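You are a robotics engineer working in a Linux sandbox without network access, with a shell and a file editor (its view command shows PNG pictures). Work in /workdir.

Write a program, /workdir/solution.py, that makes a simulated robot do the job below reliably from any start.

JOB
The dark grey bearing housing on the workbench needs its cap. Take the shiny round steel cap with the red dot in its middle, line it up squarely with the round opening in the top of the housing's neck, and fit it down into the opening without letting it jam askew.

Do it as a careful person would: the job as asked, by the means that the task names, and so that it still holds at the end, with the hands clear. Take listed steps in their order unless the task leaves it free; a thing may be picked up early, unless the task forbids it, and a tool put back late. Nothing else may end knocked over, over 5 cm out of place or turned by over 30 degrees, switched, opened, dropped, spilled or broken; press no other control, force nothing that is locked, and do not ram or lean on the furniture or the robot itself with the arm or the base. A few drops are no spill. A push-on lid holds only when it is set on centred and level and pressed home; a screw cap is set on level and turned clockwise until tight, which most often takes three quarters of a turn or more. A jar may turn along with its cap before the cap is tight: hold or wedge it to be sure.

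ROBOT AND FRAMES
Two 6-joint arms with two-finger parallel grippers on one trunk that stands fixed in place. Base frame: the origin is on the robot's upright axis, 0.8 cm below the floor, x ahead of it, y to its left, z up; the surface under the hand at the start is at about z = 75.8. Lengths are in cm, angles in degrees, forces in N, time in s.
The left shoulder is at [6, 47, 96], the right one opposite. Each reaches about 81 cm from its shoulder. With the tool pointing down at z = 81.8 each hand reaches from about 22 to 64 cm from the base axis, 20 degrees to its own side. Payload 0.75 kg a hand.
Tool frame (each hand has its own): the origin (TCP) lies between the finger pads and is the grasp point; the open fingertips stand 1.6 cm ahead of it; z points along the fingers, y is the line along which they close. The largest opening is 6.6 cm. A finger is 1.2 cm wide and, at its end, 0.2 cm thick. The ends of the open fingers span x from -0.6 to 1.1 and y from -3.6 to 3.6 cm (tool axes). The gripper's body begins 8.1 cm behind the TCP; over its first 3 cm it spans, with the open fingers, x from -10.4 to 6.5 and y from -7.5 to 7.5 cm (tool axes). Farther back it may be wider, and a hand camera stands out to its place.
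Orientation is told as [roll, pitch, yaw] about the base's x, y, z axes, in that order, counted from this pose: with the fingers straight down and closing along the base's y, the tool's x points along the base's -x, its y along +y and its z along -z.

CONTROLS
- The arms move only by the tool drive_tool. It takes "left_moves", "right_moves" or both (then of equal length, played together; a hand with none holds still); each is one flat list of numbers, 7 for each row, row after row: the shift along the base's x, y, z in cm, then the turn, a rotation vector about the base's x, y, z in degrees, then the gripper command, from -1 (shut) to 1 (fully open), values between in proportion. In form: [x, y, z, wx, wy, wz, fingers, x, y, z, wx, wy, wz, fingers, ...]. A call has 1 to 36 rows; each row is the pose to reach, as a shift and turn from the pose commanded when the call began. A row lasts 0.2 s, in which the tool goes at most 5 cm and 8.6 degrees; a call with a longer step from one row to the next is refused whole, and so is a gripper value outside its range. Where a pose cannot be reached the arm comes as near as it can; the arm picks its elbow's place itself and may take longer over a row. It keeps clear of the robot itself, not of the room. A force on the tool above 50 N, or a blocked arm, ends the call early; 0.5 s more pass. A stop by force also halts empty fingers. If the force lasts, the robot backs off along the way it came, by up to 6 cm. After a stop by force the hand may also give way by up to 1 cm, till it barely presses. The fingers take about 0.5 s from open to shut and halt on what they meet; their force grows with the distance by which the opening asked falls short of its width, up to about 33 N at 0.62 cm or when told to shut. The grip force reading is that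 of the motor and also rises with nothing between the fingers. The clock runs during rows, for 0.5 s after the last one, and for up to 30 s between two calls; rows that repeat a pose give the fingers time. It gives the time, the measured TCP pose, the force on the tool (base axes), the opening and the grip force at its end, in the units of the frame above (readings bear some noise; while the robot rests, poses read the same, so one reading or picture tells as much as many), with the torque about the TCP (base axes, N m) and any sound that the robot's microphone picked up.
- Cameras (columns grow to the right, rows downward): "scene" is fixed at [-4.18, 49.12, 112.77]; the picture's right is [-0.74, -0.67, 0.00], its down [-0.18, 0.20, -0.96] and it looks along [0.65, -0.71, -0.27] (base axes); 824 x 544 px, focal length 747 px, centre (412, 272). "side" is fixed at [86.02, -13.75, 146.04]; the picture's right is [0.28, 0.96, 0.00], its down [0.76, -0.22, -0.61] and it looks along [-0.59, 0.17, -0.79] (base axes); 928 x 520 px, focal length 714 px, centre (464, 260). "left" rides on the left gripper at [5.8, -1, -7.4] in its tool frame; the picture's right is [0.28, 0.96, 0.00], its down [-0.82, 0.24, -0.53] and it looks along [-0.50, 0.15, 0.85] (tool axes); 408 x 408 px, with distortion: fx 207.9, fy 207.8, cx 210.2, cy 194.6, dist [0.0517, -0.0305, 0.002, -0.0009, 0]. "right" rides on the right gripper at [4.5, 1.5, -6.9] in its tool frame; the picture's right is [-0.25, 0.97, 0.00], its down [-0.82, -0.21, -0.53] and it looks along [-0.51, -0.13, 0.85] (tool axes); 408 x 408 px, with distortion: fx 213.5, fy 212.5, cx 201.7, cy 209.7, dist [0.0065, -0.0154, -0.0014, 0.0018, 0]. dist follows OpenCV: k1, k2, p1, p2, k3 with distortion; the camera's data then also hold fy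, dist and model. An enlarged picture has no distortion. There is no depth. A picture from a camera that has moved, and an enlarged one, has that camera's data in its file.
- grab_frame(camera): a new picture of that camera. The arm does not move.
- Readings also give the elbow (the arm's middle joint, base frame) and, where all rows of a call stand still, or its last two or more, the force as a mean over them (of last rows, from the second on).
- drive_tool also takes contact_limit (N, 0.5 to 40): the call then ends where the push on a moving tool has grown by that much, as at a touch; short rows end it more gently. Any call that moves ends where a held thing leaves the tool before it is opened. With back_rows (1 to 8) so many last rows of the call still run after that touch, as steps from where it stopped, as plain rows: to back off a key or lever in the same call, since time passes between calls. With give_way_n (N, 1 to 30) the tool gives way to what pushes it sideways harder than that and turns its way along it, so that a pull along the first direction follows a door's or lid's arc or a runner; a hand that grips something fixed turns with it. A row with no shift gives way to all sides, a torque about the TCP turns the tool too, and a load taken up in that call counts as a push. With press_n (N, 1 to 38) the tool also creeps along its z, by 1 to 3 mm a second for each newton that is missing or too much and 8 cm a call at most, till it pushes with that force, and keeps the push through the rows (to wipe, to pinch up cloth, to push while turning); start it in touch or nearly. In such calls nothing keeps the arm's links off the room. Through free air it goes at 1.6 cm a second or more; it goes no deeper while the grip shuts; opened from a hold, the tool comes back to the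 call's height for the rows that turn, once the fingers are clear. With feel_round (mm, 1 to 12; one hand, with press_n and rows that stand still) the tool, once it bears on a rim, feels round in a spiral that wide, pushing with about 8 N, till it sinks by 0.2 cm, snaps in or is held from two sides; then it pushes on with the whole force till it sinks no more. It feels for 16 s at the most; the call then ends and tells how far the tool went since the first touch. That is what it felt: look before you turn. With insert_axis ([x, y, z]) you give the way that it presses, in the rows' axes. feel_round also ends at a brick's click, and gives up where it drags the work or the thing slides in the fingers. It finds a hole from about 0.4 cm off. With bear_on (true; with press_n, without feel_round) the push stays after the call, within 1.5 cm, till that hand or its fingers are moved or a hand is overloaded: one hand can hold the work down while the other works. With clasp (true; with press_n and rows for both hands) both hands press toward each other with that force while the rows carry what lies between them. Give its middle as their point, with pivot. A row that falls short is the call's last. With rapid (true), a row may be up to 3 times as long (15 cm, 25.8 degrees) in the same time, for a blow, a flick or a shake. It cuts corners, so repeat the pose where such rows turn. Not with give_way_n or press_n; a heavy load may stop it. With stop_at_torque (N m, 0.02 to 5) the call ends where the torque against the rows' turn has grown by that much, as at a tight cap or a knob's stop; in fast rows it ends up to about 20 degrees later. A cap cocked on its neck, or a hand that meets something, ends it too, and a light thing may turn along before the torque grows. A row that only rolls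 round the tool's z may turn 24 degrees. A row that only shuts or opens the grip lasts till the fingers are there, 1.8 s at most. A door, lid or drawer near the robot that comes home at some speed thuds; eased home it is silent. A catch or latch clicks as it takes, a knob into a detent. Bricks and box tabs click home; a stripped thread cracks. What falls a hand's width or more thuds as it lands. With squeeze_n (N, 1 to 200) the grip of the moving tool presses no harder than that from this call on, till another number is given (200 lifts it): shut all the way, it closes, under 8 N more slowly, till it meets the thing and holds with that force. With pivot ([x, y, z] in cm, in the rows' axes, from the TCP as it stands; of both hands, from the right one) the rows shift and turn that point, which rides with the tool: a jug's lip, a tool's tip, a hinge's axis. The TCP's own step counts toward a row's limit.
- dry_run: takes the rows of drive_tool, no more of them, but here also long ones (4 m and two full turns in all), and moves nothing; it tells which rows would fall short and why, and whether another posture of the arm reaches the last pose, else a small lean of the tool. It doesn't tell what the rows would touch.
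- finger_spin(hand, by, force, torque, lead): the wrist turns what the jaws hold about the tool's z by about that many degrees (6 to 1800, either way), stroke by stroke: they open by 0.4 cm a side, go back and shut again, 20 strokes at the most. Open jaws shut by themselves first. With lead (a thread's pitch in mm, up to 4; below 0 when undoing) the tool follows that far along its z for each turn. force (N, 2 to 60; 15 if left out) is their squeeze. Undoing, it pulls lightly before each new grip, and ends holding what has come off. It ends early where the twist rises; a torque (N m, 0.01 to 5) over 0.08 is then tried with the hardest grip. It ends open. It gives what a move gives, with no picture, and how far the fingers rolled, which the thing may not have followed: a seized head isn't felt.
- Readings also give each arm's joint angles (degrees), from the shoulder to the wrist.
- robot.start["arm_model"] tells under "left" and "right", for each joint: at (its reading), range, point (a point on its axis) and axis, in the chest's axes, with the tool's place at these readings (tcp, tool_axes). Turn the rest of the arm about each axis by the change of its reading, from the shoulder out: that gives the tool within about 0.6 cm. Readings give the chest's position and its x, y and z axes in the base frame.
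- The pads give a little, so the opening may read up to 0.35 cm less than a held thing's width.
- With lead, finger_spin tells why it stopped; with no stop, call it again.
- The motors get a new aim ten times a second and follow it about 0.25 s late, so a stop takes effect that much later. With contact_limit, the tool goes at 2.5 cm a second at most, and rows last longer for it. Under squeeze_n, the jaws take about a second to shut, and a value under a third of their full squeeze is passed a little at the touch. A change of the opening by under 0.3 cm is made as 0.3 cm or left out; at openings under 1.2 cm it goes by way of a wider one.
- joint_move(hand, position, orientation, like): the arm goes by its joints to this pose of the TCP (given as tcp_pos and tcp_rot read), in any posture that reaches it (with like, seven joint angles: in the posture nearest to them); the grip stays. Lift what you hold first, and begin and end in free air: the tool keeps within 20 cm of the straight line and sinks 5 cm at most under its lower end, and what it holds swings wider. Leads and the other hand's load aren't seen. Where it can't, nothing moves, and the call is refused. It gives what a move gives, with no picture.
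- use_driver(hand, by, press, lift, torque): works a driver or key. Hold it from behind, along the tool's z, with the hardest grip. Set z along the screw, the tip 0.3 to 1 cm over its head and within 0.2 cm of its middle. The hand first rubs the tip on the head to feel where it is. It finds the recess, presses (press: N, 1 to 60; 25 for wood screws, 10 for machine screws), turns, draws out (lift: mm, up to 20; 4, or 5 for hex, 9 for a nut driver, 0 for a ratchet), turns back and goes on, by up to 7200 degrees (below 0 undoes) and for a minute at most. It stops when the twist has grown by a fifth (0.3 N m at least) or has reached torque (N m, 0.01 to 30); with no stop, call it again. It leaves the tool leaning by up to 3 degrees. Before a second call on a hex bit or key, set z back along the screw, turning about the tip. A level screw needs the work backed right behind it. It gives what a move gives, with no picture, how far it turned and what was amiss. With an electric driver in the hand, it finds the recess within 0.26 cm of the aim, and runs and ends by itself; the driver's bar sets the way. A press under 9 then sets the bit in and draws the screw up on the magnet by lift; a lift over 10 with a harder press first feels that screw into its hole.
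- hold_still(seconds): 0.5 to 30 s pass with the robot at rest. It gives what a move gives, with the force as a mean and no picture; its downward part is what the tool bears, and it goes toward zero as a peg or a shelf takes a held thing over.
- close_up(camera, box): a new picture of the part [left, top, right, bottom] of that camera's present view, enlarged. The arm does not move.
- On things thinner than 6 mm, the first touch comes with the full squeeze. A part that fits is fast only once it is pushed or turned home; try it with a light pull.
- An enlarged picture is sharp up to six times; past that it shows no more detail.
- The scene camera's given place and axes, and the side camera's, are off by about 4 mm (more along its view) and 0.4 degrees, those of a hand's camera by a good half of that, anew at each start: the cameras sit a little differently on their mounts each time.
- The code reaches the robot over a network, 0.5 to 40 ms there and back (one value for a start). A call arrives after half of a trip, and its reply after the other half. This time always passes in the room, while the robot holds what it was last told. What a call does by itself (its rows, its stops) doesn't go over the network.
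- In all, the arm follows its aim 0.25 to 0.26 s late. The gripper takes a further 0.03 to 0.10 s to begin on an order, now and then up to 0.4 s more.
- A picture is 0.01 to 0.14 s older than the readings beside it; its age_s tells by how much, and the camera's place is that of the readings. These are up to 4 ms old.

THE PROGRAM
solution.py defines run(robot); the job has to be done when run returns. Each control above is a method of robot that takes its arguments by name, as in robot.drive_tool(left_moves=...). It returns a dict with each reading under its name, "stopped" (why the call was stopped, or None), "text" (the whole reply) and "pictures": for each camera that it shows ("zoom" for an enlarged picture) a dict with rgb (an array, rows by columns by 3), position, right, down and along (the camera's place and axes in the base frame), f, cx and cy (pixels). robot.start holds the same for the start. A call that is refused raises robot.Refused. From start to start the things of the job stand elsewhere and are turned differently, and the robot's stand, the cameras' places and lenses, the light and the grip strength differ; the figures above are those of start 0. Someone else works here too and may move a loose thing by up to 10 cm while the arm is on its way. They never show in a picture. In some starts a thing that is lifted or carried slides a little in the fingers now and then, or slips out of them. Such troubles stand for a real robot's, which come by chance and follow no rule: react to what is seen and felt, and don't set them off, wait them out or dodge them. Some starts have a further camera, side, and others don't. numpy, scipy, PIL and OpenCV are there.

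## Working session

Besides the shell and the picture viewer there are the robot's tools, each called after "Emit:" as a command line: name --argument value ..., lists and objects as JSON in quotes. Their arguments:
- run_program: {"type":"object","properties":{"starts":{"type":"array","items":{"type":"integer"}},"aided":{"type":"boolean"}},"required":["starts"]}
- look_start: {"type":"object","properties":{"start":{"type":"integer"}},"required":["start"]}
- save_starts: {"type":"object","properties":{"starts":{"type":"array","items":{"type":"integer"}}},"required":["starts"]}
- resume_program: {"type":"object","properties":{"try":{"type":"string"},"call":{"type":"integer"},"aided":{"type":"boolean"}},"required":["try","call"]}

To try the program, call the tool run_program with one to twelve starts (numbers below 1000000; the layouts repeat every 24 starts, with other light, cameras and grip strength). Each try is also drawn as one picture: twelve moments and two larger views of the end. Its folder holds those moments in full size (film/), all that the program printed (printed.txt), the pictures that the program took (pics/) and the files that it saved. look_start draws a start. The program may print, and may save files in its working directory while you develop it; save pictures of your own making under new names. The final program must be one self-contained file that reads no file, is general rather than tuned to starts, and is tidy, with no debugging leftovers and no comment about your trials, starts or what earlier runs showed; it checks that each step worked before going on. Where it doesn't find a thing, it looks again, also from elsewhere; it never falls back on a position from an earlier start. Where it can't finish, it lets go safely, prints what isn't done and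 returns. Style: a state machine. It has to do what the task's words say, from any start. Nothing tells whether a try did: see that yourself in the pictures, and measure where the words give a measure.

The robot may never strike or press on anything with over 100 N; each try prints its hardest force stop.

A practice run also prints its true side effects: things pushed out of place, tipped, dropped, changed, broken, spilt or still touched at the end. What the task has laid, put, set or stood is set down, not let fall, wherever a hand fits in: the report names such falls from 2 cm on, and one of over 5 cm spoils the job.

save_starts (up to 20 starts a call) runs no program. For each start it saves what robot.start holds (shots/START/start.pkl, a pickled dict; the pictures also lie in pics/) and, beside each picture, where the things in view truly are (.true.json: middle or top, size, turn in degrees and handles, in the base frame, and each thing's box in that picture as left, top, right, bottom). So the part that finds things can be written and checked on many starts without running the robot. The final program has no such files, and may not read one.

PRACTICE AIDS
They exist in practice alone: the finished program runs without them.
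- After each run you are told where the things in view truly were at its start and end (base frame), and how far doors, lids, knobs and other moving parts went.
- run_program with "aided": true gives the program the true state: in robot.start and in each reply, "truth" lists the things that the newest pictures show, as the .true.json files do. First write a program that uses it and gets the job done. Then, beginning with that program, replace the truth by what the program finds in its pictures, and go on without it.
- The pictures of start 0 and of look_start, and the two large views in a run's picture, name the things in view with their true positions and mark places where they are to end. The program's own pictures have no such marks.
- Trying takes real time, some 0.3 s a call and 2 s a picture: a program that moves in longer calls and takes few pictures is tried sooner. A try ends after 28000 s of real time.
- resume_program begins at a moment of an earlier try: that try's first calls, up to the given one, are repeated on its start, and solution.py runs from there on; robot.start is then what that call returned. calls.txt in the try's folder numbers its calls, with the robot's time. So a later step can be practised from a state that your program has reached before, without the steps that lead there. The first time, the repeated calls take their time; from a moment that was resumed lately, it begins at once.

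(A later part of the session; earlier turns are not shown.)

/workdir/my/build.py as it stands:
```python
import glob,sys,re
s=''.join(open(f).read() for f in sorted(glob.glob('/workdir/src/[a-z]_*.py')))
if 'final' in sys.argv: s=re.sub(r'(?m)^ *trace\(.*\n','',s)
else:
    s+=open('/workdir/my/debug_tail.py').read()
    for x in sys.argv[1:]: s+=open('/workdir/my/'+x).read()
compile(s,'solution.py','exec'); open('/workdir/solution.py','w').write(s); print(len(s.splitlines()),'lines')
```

```bash
cd /workdir; wc -l src/*.py my/build.py my/debug_tail.py; cat src/a_head.py src/b_view.py src/c_part.py
```

```text
   78 src/a_head.py
  107 src/b_view.py
  168 src/c_part.py
   52 src/d_fingers.py
  253 src/e_arm.py
  463 src/f_job.py
    7 my/build.py
   29 my/debug_tail.py
 1157 total
"""Fit the steel cap into the bore of the bearing housing.

Both parts are bodies of revolution, so their poses are found by fitting their
circular edges in the pictures. Near the work, the hand's camera sees the
fingertips, the cap and the bore at once, and the arm is steered by what lies
between them, not by its own readings. Lengths are in cm.
"""
import itertools
from dataclasses import dataclass

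import cv2
import numpy as np
from scipy import ndimage
from scipy.spatial.transform import Rotation

UP = np.array([0.0, 0.0, 1.0])
TOOL_DOWN = np.diag([-1.0, 1.0, -1.0])
BENCH_ABOUT = 75.8          # rough bench height, to begin a search with


# ---------------------------------------------------------------- geometry

def unit(v):
    return v / (np.linalg.norm(v, axis=-1, keepdims=True) + 1e-12)


def turn(rotvec):
    return Rotation.from_rotvec(rotvec).as_matrix()


def rotvec_of(matrix):
    return Rotation.from_matrix(matrix).as_rotvec()


def swing(a, b):
    """The shortest rotation vector that takes direction a to direction b."""
    cross = np.cross(a, b)
    return unit(cross) * np.arctan2(np.linalg.norm(cross), a @ b)


def degrees_between(a, b):
    return float(np.degrees(np.linalg.norm(swing(a, b))))


def across(axis):
    """Two unit vectors square to the axis and to each other."""
    first = unit(np.cross(axis, [0.0, 1.0, 0.0] if abs(axis[1]) < 0.9 else UP))
    return first, np.cross(axis, first)


def spokes_round(axis, count):
    """Unit vectors evenly spread round the axis."""
    first, second = across(axis)
    angle = (np.arange(count)[:, None] + 0.5) * 2 * np.pi / count
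    return np.cos(angle) * first + np.sin(angle) * second


def flat_distance(a, b):
    return np.linalg.norm((np.asarray(a) - np.asarray(b))[..., :2], axis=-1)


@dataclass
class Pose:
    """A round part: the middle of its top, its axis, and how well it was seen."""
    top: np.ndarray
    axis: np.ndarray
    support: float = 0.0

    def moved(self, rotation, origin_from, origin_to):
        return Pose(origin_to + rotation @ (self.top - origin_from), rotation @ self.axis, self.support)

    def polar(self, points):
        """Distance from the axis and height above the top."""
        offset = points - self.top
        height = offset @ self.axis
        return np.sqrt(np.maximum((offset ** 2).sum(-1) - height ** 2, 0.0)), height


# ---------------------------------------------------------------- pictures

class View:
    """A picture with its camera."""

    def __init__(self, picture):
        self.rgb = np.asarray(picture["rgb"], np.float32)[..., :3]
        self.size = np.array(self.rgb.shape[1::-1])
        self.eye = np.array(picture["position"], float)
        self.axes = Rotation.from_matrix([picture["right"], picture["down"], picture["along"]]).as_matrix()
        self.focal = np.array([picture["f"], picture.get("fy", picture["f"])], float)
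        self.middle = np.array([picture["cx"], picture["cy"]], float) - 0.5
        self.dist = np.array(picture.get("dist", np.zeros(5)), float)
        self._smooth = {}

    def depth(self, points):
        return (points - self.eye) @ self.axes[2]

    def pixels_per_cm(self, point):
        return self.focal[0] / max(self.depth(point), 1.0)

    def project(self, points):
        local = (points - self.eye) @ self.axes.T
        xy = local[..., :2] / np.maximum(local[..., 2:], 0.05)
        if self.dist.any():
            k1, k2, p1, p2, k3 = self.dist
            x, y = np.moveaxis(np.clip(xy, -3.0, 3.0), -1, 0)
            r2 = np.minimum(x * x + y * y, 2.5)
            gain = 1 + r2 * (k1 + r2 * (k2 + r2 * k3))
            xy = np.stack([x * gain + 2 * p1 * x * y + p2 * (r2 + 2 * x * x),
                           y * gain + 2 * p2 * x * y + p1 * (r2 + 2 * y * y)], -1)
        return xy * self.focal + self.middle

    def shows(self, pixels, margin=2.0):
        return ((pixels >= margin) & (pixels <= self.size - 1 - margin)).all(-1)

    def behind(self, bodies):
        """A function that tells which points are covered by these convex bodies (arrays of corners)."""
        mask = np.zeros(self.rgb.shape[:2], np.uint8)
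        for corners in bodies:
            cv2.fillConvexPoly(mask, cv2.convexHull(np.round(self.project(corners)).astype(np.int32)), 1)

        def hidden(points):
            u, v = np.moveaxis(np.clip(np.round(self.project(points)), 0, self.size - 1).astype(int), -1, 0)
            return mask[v, u] > 0
        return hidden

    def smooth(self, sigma):
        """The blurred picture on a scale that evens out contrast between dark and bright."""
        sigma = round(2 * sigma) / 2
        if sigma not in self._smooth:
            self._smooth[sigma] = cv2.GaussianBlur(np.log(self.rgb + 60.0), (0, 0), sigma)
        return self._smooth[sigma]

    def warmth(self):
        """Red over green: near zero on steel and grey paint, high on wood and on the dot."""
        rgb = cv2.GaussianBlur(self.rgb, (0, 0), 0.7)
        return (rgb[..., 0] - rgb[..., 1]) / (rgb[..., 0] + rgb[..., 1] + 30.0)


def sample(image, pixels):
    """Bilinear values of the image at an array of pixels of shape (rows, columns, 2)."""
    return cv2.remap(image, pixels.astype(np.float32), None, cv2.INTER_LINEAR, borderMode=cv2.BORDER_REPLICATE)


def outline_in(view, points, tangents):
    """Pixels of edge points, and the edges' normals in the picture."""
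    pixels = view.project(points)
    along = unit(view.project(points + 0.01 * tangents) - pixels)
    return pixels, np.stack([along[..., 1], -along[..., 0]], -1)


def nearest_edges(view, pixels, normals, reach):
    """For each pixel, the signed distance along its normal to the likeliest edge, and a weight."""
    sigma = max(1.0, reach / 5)
    steps = np.linspace(-reach - 1, reach + 1, 2 * int(min(2 * reach, 14)) + 5)
    step = steps[1] - steps[0]
    line = pixels[:, None] + steps[None, :, None] * normals[:, None]
    side = 1.5 * sigma * np.stack([-normals[:, 1], normals[:, 0]], -1)[:, None]
    lanes = [sample(view.smooth(sigma), line + k * side) for k in (-1, 0, 1)]
    slope = np.gradient(sum(lanes) / 3, step, axis=1) * sigma
    strength = np.linalg.norm(slope, axis=-1)
    skew = np.linalg.norm(lanes[2] - lanes[0], axis=-1)[:, 1:-1] / 3
    before, peak, after = strength[:, :-2], strength[:, 1:-1], strength[:, 2:]
    is_edge = (peak >= before) & (peak > after) & (peak > 0.012) & (peak > 2 * skew)
    offset = steps[1:-1] + 0.5 * step * (before - after) / np.minimum(before - 2 * peak + after, -1e-9) * is_edge
    weight = is_edge * peak / (peak + 0.03)
    best = np.argmax(weight * np.exp(-(offset / reach) ** 2), axis=1)
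    rows = np.arange(len(pixels))
    return offset[rows, best], weight[rows, best]


def robust_step(design, offset, weight, scale, prior, prior_offset):
    """Least squares for design @ x = offset without the outliers, held by prior * (x - prior_offset) = 0."""
    x = np.zeros(design.shape[1])
    for spread in (2 * scale, scale, scale):
        w = weight / (1 + ((offset - design @ x) / spread) ** 2) ** 2 / scale ** 2
        x = np.linalg.solve(design.T @ (design * w[:, None]) + np.diag(prior ** 2),
                            design.T @ (w * offset) + prior ** 2 * prior_offset)
    return x


def edge_gradients(view, points, pixels, normals):
    """How far each edge moves along its normal, in pixels, per cm that its point moves."""
    return np.stack([((view.project(points + 0.01 * e) - pixels) * normals).sum(-1) for e in np.eye(3)], -1) / 0.01


# ---------------------------------------------------------------- round parts

def nothing_hidden(points):
    return np.zeros(points.shape[:-1], bool)


class Sheet:
    """A square grid in a plane, onto which pictures are straightened."""

    def __init__(self, middle, axis, half, cell):
        steps = cell * np.arange(-round(half / cell), round(half / cell) + 1)
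        first, second = across(axis)
        self.points = middle + steps[None, :, None] * first + steps[:, None, None] * second
        self.middle, self.axis, self.cell = middle, axis, cell

    def _spokes(self, radius):
        steps = self.cell * np.arange(-int(radius / self.cell) - 2, int(radius / self.cell) + 3)
        return steps[None, :] + 1j * steps[:, None]

    def ring_mean(self, values, inner, outer):
        radius = np.abs(self._spokes(outer))
        ring = ((radius >= inner) & (radius <= outer)).astype(np.float32)
        return cv2.filter2D(values, -1, ring / ring.sum())

    def roundness(self, view, radii, height, hidden):
        """For each cell, how well the picture's edges follow circles round it (1 at best)."""
        points = self.points + height * self.axis
        pixels = view.project(points)
        image = sample(view.smooth(max(0.5, 0.5 * self.cell * view.pixels_per_cm(self.middle))), pixels)
        slope = (cv2.Sobel(image, -1, 1, 0) + 1j * cv2.Sobel(image, -1, 0, 1)) / 8
        grain = (slope ** 2).sum(-1) / ((np.abs(slope) ** 2).sum(-1) + 0.04 ** 2)
        grain = grain * (view.shows(pixels) & ~hidden(points))
        spokes = self._spokes(max(radii))
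        ring = sum(np.exp(-((np.abs(spokes) - r) / self.cell) ** 2) / r for r in radii)
        pattern = np.exp(2j * np.angle(spokes)) * ring / ring.sum()
        return sum(cv2.filter2D(np.float32(part(grain)), -1, np.float32(part(pattern))) for part in (np.real, np.imag))

    def peaks(self, score, count):
        is_peak = score == ndimage.maximum_filter(score, int(2.0 / self.cell) | 1)
        order = np.argsort(-score[is_peak])[:count]
        return list(zip(score[is_peak][order], self.points[is_peak][order]))


class RoundPart:
    """A body of revolution. Heights count from its top."""

    CHAMFER = 0.1
    FACETS = 0.994      # mean radius of its many-sided outline over the radius of the corners
    circles = ()        # sharp edges: radius, height
    beads = ()          # outlines of a raised round bead: radius, height, signed half thickness
    rings = ()          # solid rings: inner radius, outer radius, foot, top
    marks = ()          # what a coarse search goes by: height, radii

    def likeness(self, view, sheet, hidden):
        """For each cell of the sheet, how much the picture looks as if the part's top were there."""
        return np.mean([sheet.roundness(view, radii, height, hidden) for height, radii in self.marks], axis=0)

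    def blocks(self, pose, points, eye, grow=-0.02):
        """Which points the part hides from the eye."""
        way = np.concatenate([np.arange(0.06, 1.0, 0.1), np.arange(1.0, 12.0, 0.3)])
        radius, height = pose.polar(points[..., None, :] + way[:, None] * unit(eye - points)[..., None, :])
        radius = radius / self.FACETS
        blocked = nothing_hidden(points)
        for inner, outer, foot, top in self.rings:
            wall = np.minimum(radius - inner, outer - radius) + grow
            face = np.minimum(height - foot, top - height) + grow
            blocked |= ((wall > 0) & (face > 0) & (wall + face > self.CHAMFER)).any(-1)
        return blocked

    def edges(self, pose, eye):
        """Points on the edges that the eye can see, and their tangents."""
        spoke = spokes_round(pose.axis, 71)
        tangent = np.cross(pose.axis, spoke)
        points = [pose.top + self.FACETS * r * spoke + h * pose.axis for r, h in self.circles]
        for r, h, half in self.beads:
            core = pose.top + self.FACETS * r * spoke + h * pose.axis
            outline = core + half * unit(np.cross(tangent, eye - core))
            points.append(outline - np.minimum(pose.polar(outline)[1], 0.0)[:, None] * pose.axis)
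        tangents = np.tile(tangent, (len(points), 1))
        points = np.concatenate(points)
        seen = ~self.blocks(pose, points, eye)
        return points[seen], tangents[seen]

    def _measure(self, view, pose, reach, hidden):
        points, tangents = self.edges(pose, view.eye)
        pixels, normals = outline_in(view, points, tangents)
        keep = view.shows(pixels) & ~hidden(points)
        if keep.sum() < 90:
            return None
        points, pixels, normals = points[keep], pixels[keep], normals[keep]
        return (points, pixels, normals) + nearest_edges(view, pixels, normals, reach)

    def fit(self, view, guess, hidden, first_reach):
        """Pull the edges onto the picture's, searching less far (cm) in each round."""
        pose = Pose(guess.top, guess.axis)
        for reach_cm in np.geomspace(first_reach, 0.045, 7):
            reach = max(2.0, reach_cm * view.pixels_per_cm(pose.top))
            found = self._measure(view, pose, reach, hidden)
            if found is None:
                return pose
            points, pixels, normals, offset, weight = found
            by_shift = edge_gradients(view, points, pixels, normals)
            hinges = np.array(across(pose.axis))
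            design = np.hstack([by_shift, np.cross(points - pose.top, by_shift) @ hinges.T])
            step = robust_step(design, offset, weight, reach / 2.5, np.array([0.5, 0.5, 0.5, 15, 15]), np.zeros(5))
            pose = Pose(pose.top + step[:3], turn(step[3:] @ hinges) @ pose.axis)
        slack = max(0.5, 0.022 * view.pixels_per_cm(pose.top))
        found = self._measure(view, pose, max(2.0, 2 * slack), hidden)
        if found is not None:
            offset, weight = found[3:]
            pose.support = float(np.mean(np.minimum(2 * weight, 1) * np.exp(-0.5 * (offset / slack) ** 2)))
        return pose

    def locate(self, view, guess, hidden, doubt):
        """The best fit within about doubt (cm) of the guess."""
        sight = guess.top - view.eye
        fits = [self.fit(view, guess, hidden, reach) for reach in (0.1, 0.3)]
        for nearer in min(0.12, doubt / np.linalg.norm(sight)) * np.linspace(-1, 1, 7):
            sheet = Sheet(guess.top - nearer * sight, guess.axis, self.radius + doubt, self.radius / 25)
            top = sheet.peaks(self.likeness(view, sheet, hidden), 1)[0][1]
            fits.append(self.fit(view, Pose(top, guess.axis), hidden, 0.08 * self.radius))
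        best = max(fits, key=lambda pose: pose.support)
        sight = best.top - view.eye
        for shift in (0.1 / self.radius * sight, 0.12 * view.axes[1]):
            fits += [self.fit(view, Pose(best.top + s * shift, best.axis), hidden, 0.12) for s in (-1, 1)]
        return max(fits, key=lambda pose: pose.support)


class Housing(RoundPart):
    name = "housing"
    radius = 5.0
    height = 7.2
    least_support = 0.36
    BORE_RADIUS = 2.1
    BORE_DEPTH = 5.65
    circles = ((2.1, -0.1), (2.2, 0.0), (2.6, 0.0), (2.7, -0.1), (2.7, -1.1), (2.1, -1.3), (4.2, -1.2),
               (4.3, -1.3), (4.3, -1.9), (4.9, -2.0), (5.0, -2.1), (6.8, -5.7))
    rings = ((2.1, 2.7, -1.2, 0.0), (2.1, 4.3, -2.0, -1.2), (2.1, 5.0, -5.65, -2.0), (-1.0, 6.8, -7.2, -5.65))
    marks = ((0.0, (2.1,)), (0.0, (2.7,)), (-1.2, (4.25,)), (-2.0, (5.0,)), (-5.6, (6.8,)))

    def clearance(self, pose, points):
        """How far the points keep off the housing, its lugs included."""
        radius, height = pose.polar(points)
        steps = ((2.7, 0.0), (6.0, -1.1), (8.4, -5.5))
        return min(np.maximum(radius - r, height - h).min() for r, h in steps)


class Cap(RoundPart):
    name = "cap"
    radius = 2.0
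    height = 1.2
    least_support = 0.5
    circles = ((0.4, 0.05), (1.9, 0.0), (2.0, -0.1), (2.0, -1.1))
    beads = ((1.63, 0.04, -0.085), (1.63, 0.04, 0.085))
    rings = ((-1.0, 2.0, -1.2, 0.0),)
    marks = ((0.0, (1.9,)),)

    def likeness(self, view, sheet, hidden):
        warmth = sample(view.warmth(), view.project(sheet.points))
        steel = sheet.ring_mean(warmth, 0.8, 1.4)
        uneven = np.sqrt(np.maximum(sheet.ring_mean(warmth ** 2, 0.8, 1.4) - steel ** 2, 0.0))
        dot = sheet.ring_mean(warmth, 0.0, 0.36) - steel - 2 * uneven
        return super().likeness(view, sheet, hidden) + 0.5 * dot / (np.abs(dot) + 0.1)


HOUSING, CAP = Housing(), Cap()
```

```bash
cd /workdir; cat src/d_fingers.py src/e_arm.py
```

```text
# ---------------------------------------------------------------- fingers

TIP = np.array([0.3, 0.0, 1.6])     # between the fingertips, in the tool frame
TIP_HALF_WIDTH = 0.45
WIDEST = 6.6

# One finger, from the middle of its tip's inner edge; y points outward.
FINGER_EDGES = np.array([[[-1.877, 0.392, -4.04], [-0.448, -0.019, -0.027]],
                         [[-0.448, -0.019, -0.027], [0.449, -0.005, 0.023]],
                         [[0.512, 0.071, 0.147], [1.153, 1.530, -3.04]],
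                         [[-0.096, 0.178, -1.657], [-0.929, 0.420, -4.04]]])
FINGER_HULL = np.array([[-0.5, -0.06, 0.05], [0.5, -0.06, 0.08], [0.56, 0.15, 0.2],
                        [-2.5, 0.5, -5.6], [1.6, 0.5, -5.6], [1.7, 2.7, -5.4], [-2.5, 2.7, -5.6]])


class Fingers:
    """Where the fingers truly are, as seen from the hand's camera, in the tool frame as read."""

    def __init__(self):
        self.tip = TIP.copy()
        self.support = 0.0

    @staticmethod
    def _both(shape, width):
        return [(shape + [0.0, width / 2, 0.0]) * [1, side, 1] for side in (-1, 1)]

    def calibrate(self, view, position, rotation, width):
        """Fit the fingers' outlines in a picture of the hand's camera; keep the best fit so far."""
        ends = np.concatenate(self._both(FINGER_EDGES, width))
        share = np.linspace(0.08, 0.92, 18)[None, :, None]
        shape = (ends[:, :1] * (1 - share) + ends[:, 1:] * share).reshape(-1, 3) @ rotation.T + position
        tangents = np.repeat(unit(ends[:, 1] - ends[:, 0]), share.size, 0) @ rotation.T
        scale = view.pixels_per_cm(position + rotation @ TIP)
        for start in np.vstack([np.zeros(3), 0.45 * np.eye(3), -0.45 * np.eye(3)]):
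            tip = TIP + start
            for reach in np.maximum(2.0, scale * np.array([0.5, 0.5, 0.3, 0.3, 0.2, 0.12, 0.08, 0.05])):
                points = shape + rotation @ tip
                pixels, normals = outline_in(view, points, tangents)
                offset, weight = nearest_edges(view, pixels, normals, reach)
                weight = weight * view.shows(pixels)
                design = edge_gradients(view, points, pixels, normals) @ rotation
                tip = tip + robust_step(design, offset, weight, reach / 2.5, np.full(3, 3.0), TIP - tip)
            found = np.minimum(2 * weight, 1) * np.exp(-0.5 * (offset / 0.6) ** 2)
            support = min(half.mean() for half in np.split(found, 2))
            if support > self.support and np.linalg.norm(tip - TIP) < 1.3:
                self.tip, self.support = tip, support

    def bodies(self, position, rotation, width):
        """The corners of both fingers in the base frame."""
        return [(hull + self.tip) @ rotation.T + position for hull in self._both(FINGER_HULL, width)]


# ---------------------------------------------------------------- cameras and arms

class Blocked(Exception):
    """A move was ended early."""


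class Link:
    """The robot and its newest readings."""

    def __init__(self, robot):
        self.robot = robot
        self.readings = robot.start

    def wait(self, seconds):
        self.readings = self.robot.hold_still(seconds=seconds)


class Camera:
    """A camera that stands still."""

    doubt = 1.5     # how far from its expected place a part may appear, in cm

    def __init__(self, link, name):
        self.link, self.name = link, name
        self.whole = View(link.robot.start["pictures"][name])

    def _placed(self, view):
        return view

    def lens(self):
        """The camera's present geometry (with an old picture)."""
        return self.whole

    def in_front(self, view):
        """Convex bodies known to hide things from this camera."""
        return []

    def picture(self):
        return self._placed(View(self.link.robot.grab_frame(camera=self.name)["pictures"][self.name]))

    def close_up(self, point, radius):
        """An enlarged view of the ball round the point, or None if that is out of sight."""
        lens = self.lens()
        middle = lens.project(point)
        if lens.depth(point) < 2.0 or not lens.shows(middle):
            return None
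        rim = lens.project(point + radius * spokes_round(unit(point - lens.eye), 12))
        low = np.clip(np.minimum(rim.min(0), middle - 24), 0, lens.size)
        high = np.clip(np.maximum(rim.max(0), middle + 24), 0, lens.size)
        reply = self.link.robot.close_up(camera=self.name, box=[int(v) for v in (*low, *high)])
        return self._placed(View(reply["pictures"]["zoom"]))

    def measure(self, part, guess, doubt=None):
        """The part's pose if it is seen near the guess, else None."""
        doubt = doubt or self.doubt
        view = self.close_up(guess.top, part.radius + doubt + 0.5)
        if view is None:
            return None
        pose = part.locate(view, guess, view.behind(self.in_front(view)), doubt)
        trace("measure", self.name, part.name, pose, view=view, items=[(part, pose)])
        return pose if pose.support >= part.least_support else None


class HandCamera(Camera):
    """The camera on a gripper."""

    doubt = 2.5

    def __init__(self, arm):
        super().__init__(arm.link, arm.side)
        self.arm = arm
        self.mount_place = (self.whole.eye - arm.position) @ arm.rotation
        self.mount_axes = self.whole.axes @ arm.rotation

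    def tool_pose(self, view):
        """The tool's position and rotation as they were for this view."""
        rotation = view.axes.T @ self.mount_axes
        return view.eye - rotation @ self.mount_place, rotation

    def _mounted(self, view, position, rotation):
        view.eye, view.axes = position + rotation @ self.mount_place, self.mount_axes @ rotation.T
        return view

    def _placed(self, view):
        position, rotation = self.tool_pose(view)
        return self._mounted(view, position, rotation @ self.arm.skew)

    def lens(self):
        return self._mounted(self.whole, self.arm.position, self.arm.rotation)

    def in_front(self, view):
        return self.arm.fingers.bodies(*self.tool_pose(view), self.arm.width)


class Chain:
    """The kinematics of an arm's six moving joints."""

    MOVING = [0, 1, 3, 4, 5, 6]

    def __init__(self, start, side):
        model = start["arm_model"][side]
        chest, axes = np.array(start["chest position"]), np.array(start["chest axes"])
        self.rest = np.radians(model["at"])[self.MOVING]
        self.pivots = np.array(model["point"])[self.MOVING] @ axes + chest
        self.axes = unit(np.array(model["axis"])[self.MOVING] @ axes)
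        self.position = np.array(model["tcp"]) @ axes + chest
        self.rotation = Rotation.from_matrix((np.array(model["tool_axes"]) @ axes).T).as_matrix()
        self.shoulder, elbow, wrist = self.pivots[[1, 2, 4]]
        self.stretch = np.linalg.norm(elbow - self.shoulder) + np.linalg.norm(wrist - elbow)
        self.hand_length = np.linalg.norm(self.position - wrist)

    def forward(self, joints):
        """The tool's position, rotation and Jacobian."""
        rotation, shift, axes, pivots = np.eye(3), np.zeros(3), [], []
        for pivot, axis, step in zip(self.pivots, self.axes, turn(self.axes * (joints - self.rest)[:, None])):
            axes.append(rotation @ axis)
            pivots.append(rotation @ pivot + shift)
            rotation, shift = rotation @ step, shift + rotation @ (pivot - step @ pivot)
        position = rotation @ self.position + shift
        return position, rotation @ self.rotation, np.hstack([np.cross(axes, position - np.array(pivots)), axes]).T

    def spare_reach(self, position, rotation):
        return self.stretch - np.linalg.norm(position - self.hand_length * rotation[:, 2] - self.shoulder)

    def inverse(self, position, rotation, joints):
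        """Joint angles for the pose, drawn toward the shoulder if it is out of reach."""
        inward = unit((self.shoulder - position) * [1, 1, 0])
        position = position + 1.2 * max(0.0, 0.6 - self.spare_reach(position, rotation)) * inward
        for _ in range(40):
            at, turned, jacobian = self.forward(joints)
            step = np.linalg.lstsq(jacobian, np.append(position - at, rotvec_of(rotation @ turned.T)), rcond=None)[0]
            largest = np.abs(step).max()
            if largest < 1e-6:
                break
            joints = joints + step * min(1.0, 0.15 / largest)
        return joints


class Arm:
    """One arm. Its joints stick, so each is led across its dead band whenever it reverses."""

    DEAD_BAND = np.radians([0.24, 2.2, 0.5, 0.4, 0.45, 0.4])
    JERK = np.radians([0.05, 0.12, 0.1, 0.12, 0.12, 0.12])      # how unevenly a joint follows a small step
    MOST_ROWS = 36

    def __init__(self, link, side):
        self.link, self.side = link, side
        self.chain = Chain(link.robot.start, side)
        self.skew = np.eye(3)               # the tool's true rotation against the one that is read
        self.aim = self.chain.rest.copy()   # commanded joint angles
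        self.wind = self.DEAD_BAND / 2      # where each aim lies within its dead band
        self.grip = 1.0
        self.camera = HandCamera(self)
        self.fingers = Fingers()
        self.fingers.calibrate(self.camera.whole, self.position, self.rotation, self.width)

    def _read(self, name):
        return np.array(self.link.readings[f"{self.side}_{name}"], float)

    @property
    def position(self):
        return self._read("tcp_pos")

    @property
    def rotation(self):
        return Rotation.from_euler("xyz", self._read("tcp_rot"), degrees=True).as_matrix() @ TOOL_DOWN @ self.skew

    @property
    def tip(self):
        return self.position + self.rotation @ self.fingers.tip

    @property
    def width(self):
        return float(self._read("grip_width"))

    def level_by(self, pose):
        """Correct the tool's read tilt by a part known to stand upright; returns its corrected pose."""
        correction = turn(swing(pose.axis, UP))
        self.skew = self.skew @ self.rotation.T @ correction @ self.rotation
        return pose.moved(correction, self.position, self.position)

    def facing(self, point, lean, twist=0.0):
        """Tool rotation over a point: fingers down, leaning away from the shoulder, turned by twist."""
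        outward = point - self.chain.shoulder
        heading = np.degrees(np.arctan2(outward[1], outward[0])) + twist
        return Rotation.from_euler("yz", [-lean, heading], degrees=True).as_matrix() @ TOOL_DOWN

    def spare_reach(self, tip, rotation):
        return self.chain.spare_reach(tip - rotation @ self.fingers.tip, rotation @ self.skew.T)

    def _joints_for(self, tip, rotation, seed):
        return self.chain.inverse(tip - rotation @ self.fingers.tip, rotation @ self.skew.T, seed)

    def _joints(self):
        return self._joints_for(self.tip, self.rotation, np.radians(self._read("joint angles"))[Chain.MOVING])

    def _play(self, steps):
        """Turn the joints by these steps, one in each row."""
        for first in range(0, len(steps), self.MOST_ROWS):
            origin, turned, _ = self.chain.forward(self.aim)
            aim, wind, rows = self.aim, self.wind, []
            for step in steps[first:first + self.MOST_ROWS]:
                wound = np.where(np.abs(step) < 1e-4, wind, (step > 0) * self.DEAD_BAND)
                aim, wind = aim + step + wound - wind, wound
                position, rotation, _ = self.chain.forward(aim)
                rows += [*(position - origin), *np.degrees(rotvec_of(rotation @ turned.T)), self.grip]
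            reply = self.link.robot.drive_tool(**{f"{self.side}_moves": [float(v) for v in rows]})
            self.link.readings, self.aim, self.wind = reply, aim, wind
            if reply["stopped"]:
                self.aim, self.wind = self._joints(), self.DEAD_BAND / 2
                raise Blocked(reply["stopped"])

    def move(self, tip, rotation, pace=2.0):
        """Take the fingertips straight to a pose, at a mean of pace cm a row."""
        start, turned = self.tip, self.rotation
        spin = rotvec_of(rotation @ turned.T)
        count = 2 + int(max(np.linalg.norm(tip - start) / pace, np.degrees(np.linalg.norm(spin)) / 3.0))
        path = [self._joints()]
        for share in (1 - np.cos(np.linspace(0, np.pi, count + 1)[1:])) / 2:
            path.append(self._joints_for(start + share * (tip - start), turn(share * spin) @ turned, path[-1]))
        self._play([*np.diff(path, axis=0), np.zeros(6)])
        trace("move", self.side, tip, self.tip - tip, np.degrees(rotvec_of(self.rotation @ rotation.T)))

    def rise_to(self, height):
        if self.tip[2] < height - 0.5:
            self.move(np.append(self.tip[:2], height), self.rotation)

    def settle(self, tip, rotation, sideways, vertical, tilt, tries):
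        """Nudge the fewest joints that will do until the pose is within these bounds (cm, degrees)."""
        bounds = np.array([sideways, sideways, vertical, *np.radians([tilt, tilt, 8.0])])
        for _ in range(tries):
            error = np.append(tip - self.tip, rotvec_of(rotation @ self.rotation.T)) / bounds
            if max(np.linalg.norm(error[:2]), abs(error[2]), np.linalg.norm(error[3:5])) < 1:
                break
            jacobian = self.chain.forward(self._joints())[2]
            jacobian[:3] += np.cross(jacobian[3:].T, self.tip - self.position).T
            self._play([self._best_step(jacobian / bounds[:, None], error)])
            trace("  nudge", self.tip - tip, np.degrees(rotvec_of(self.rotation @ rotation.T)), self._read("ft_force"))

    def _best_step(self, jacobian, error):
        options = []
        for used in itertools.islice(itertools.product((0, 1), repeat=6), 1, None):
            step = np.linalg.lstsq(jacobian * used, error, rcond=None)[0] * used
            crossing = np.abs((step > 0) * self.DEAD_BAND - self.wind)
            scatter = (self.JERK + 0.06 * crossing) * used
            options.append((np.sum((jacobian @ step - error) ** 2) + 0.4 * np.sum((jacobian * scatter) ** 2), step))
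        return min(options, key=lambda option: option[0])[1]

    def open_to(self, width):
        self.grip = 2 * width / WIDEST - 1
        self._play([np.zeros(6)] * 5)
```

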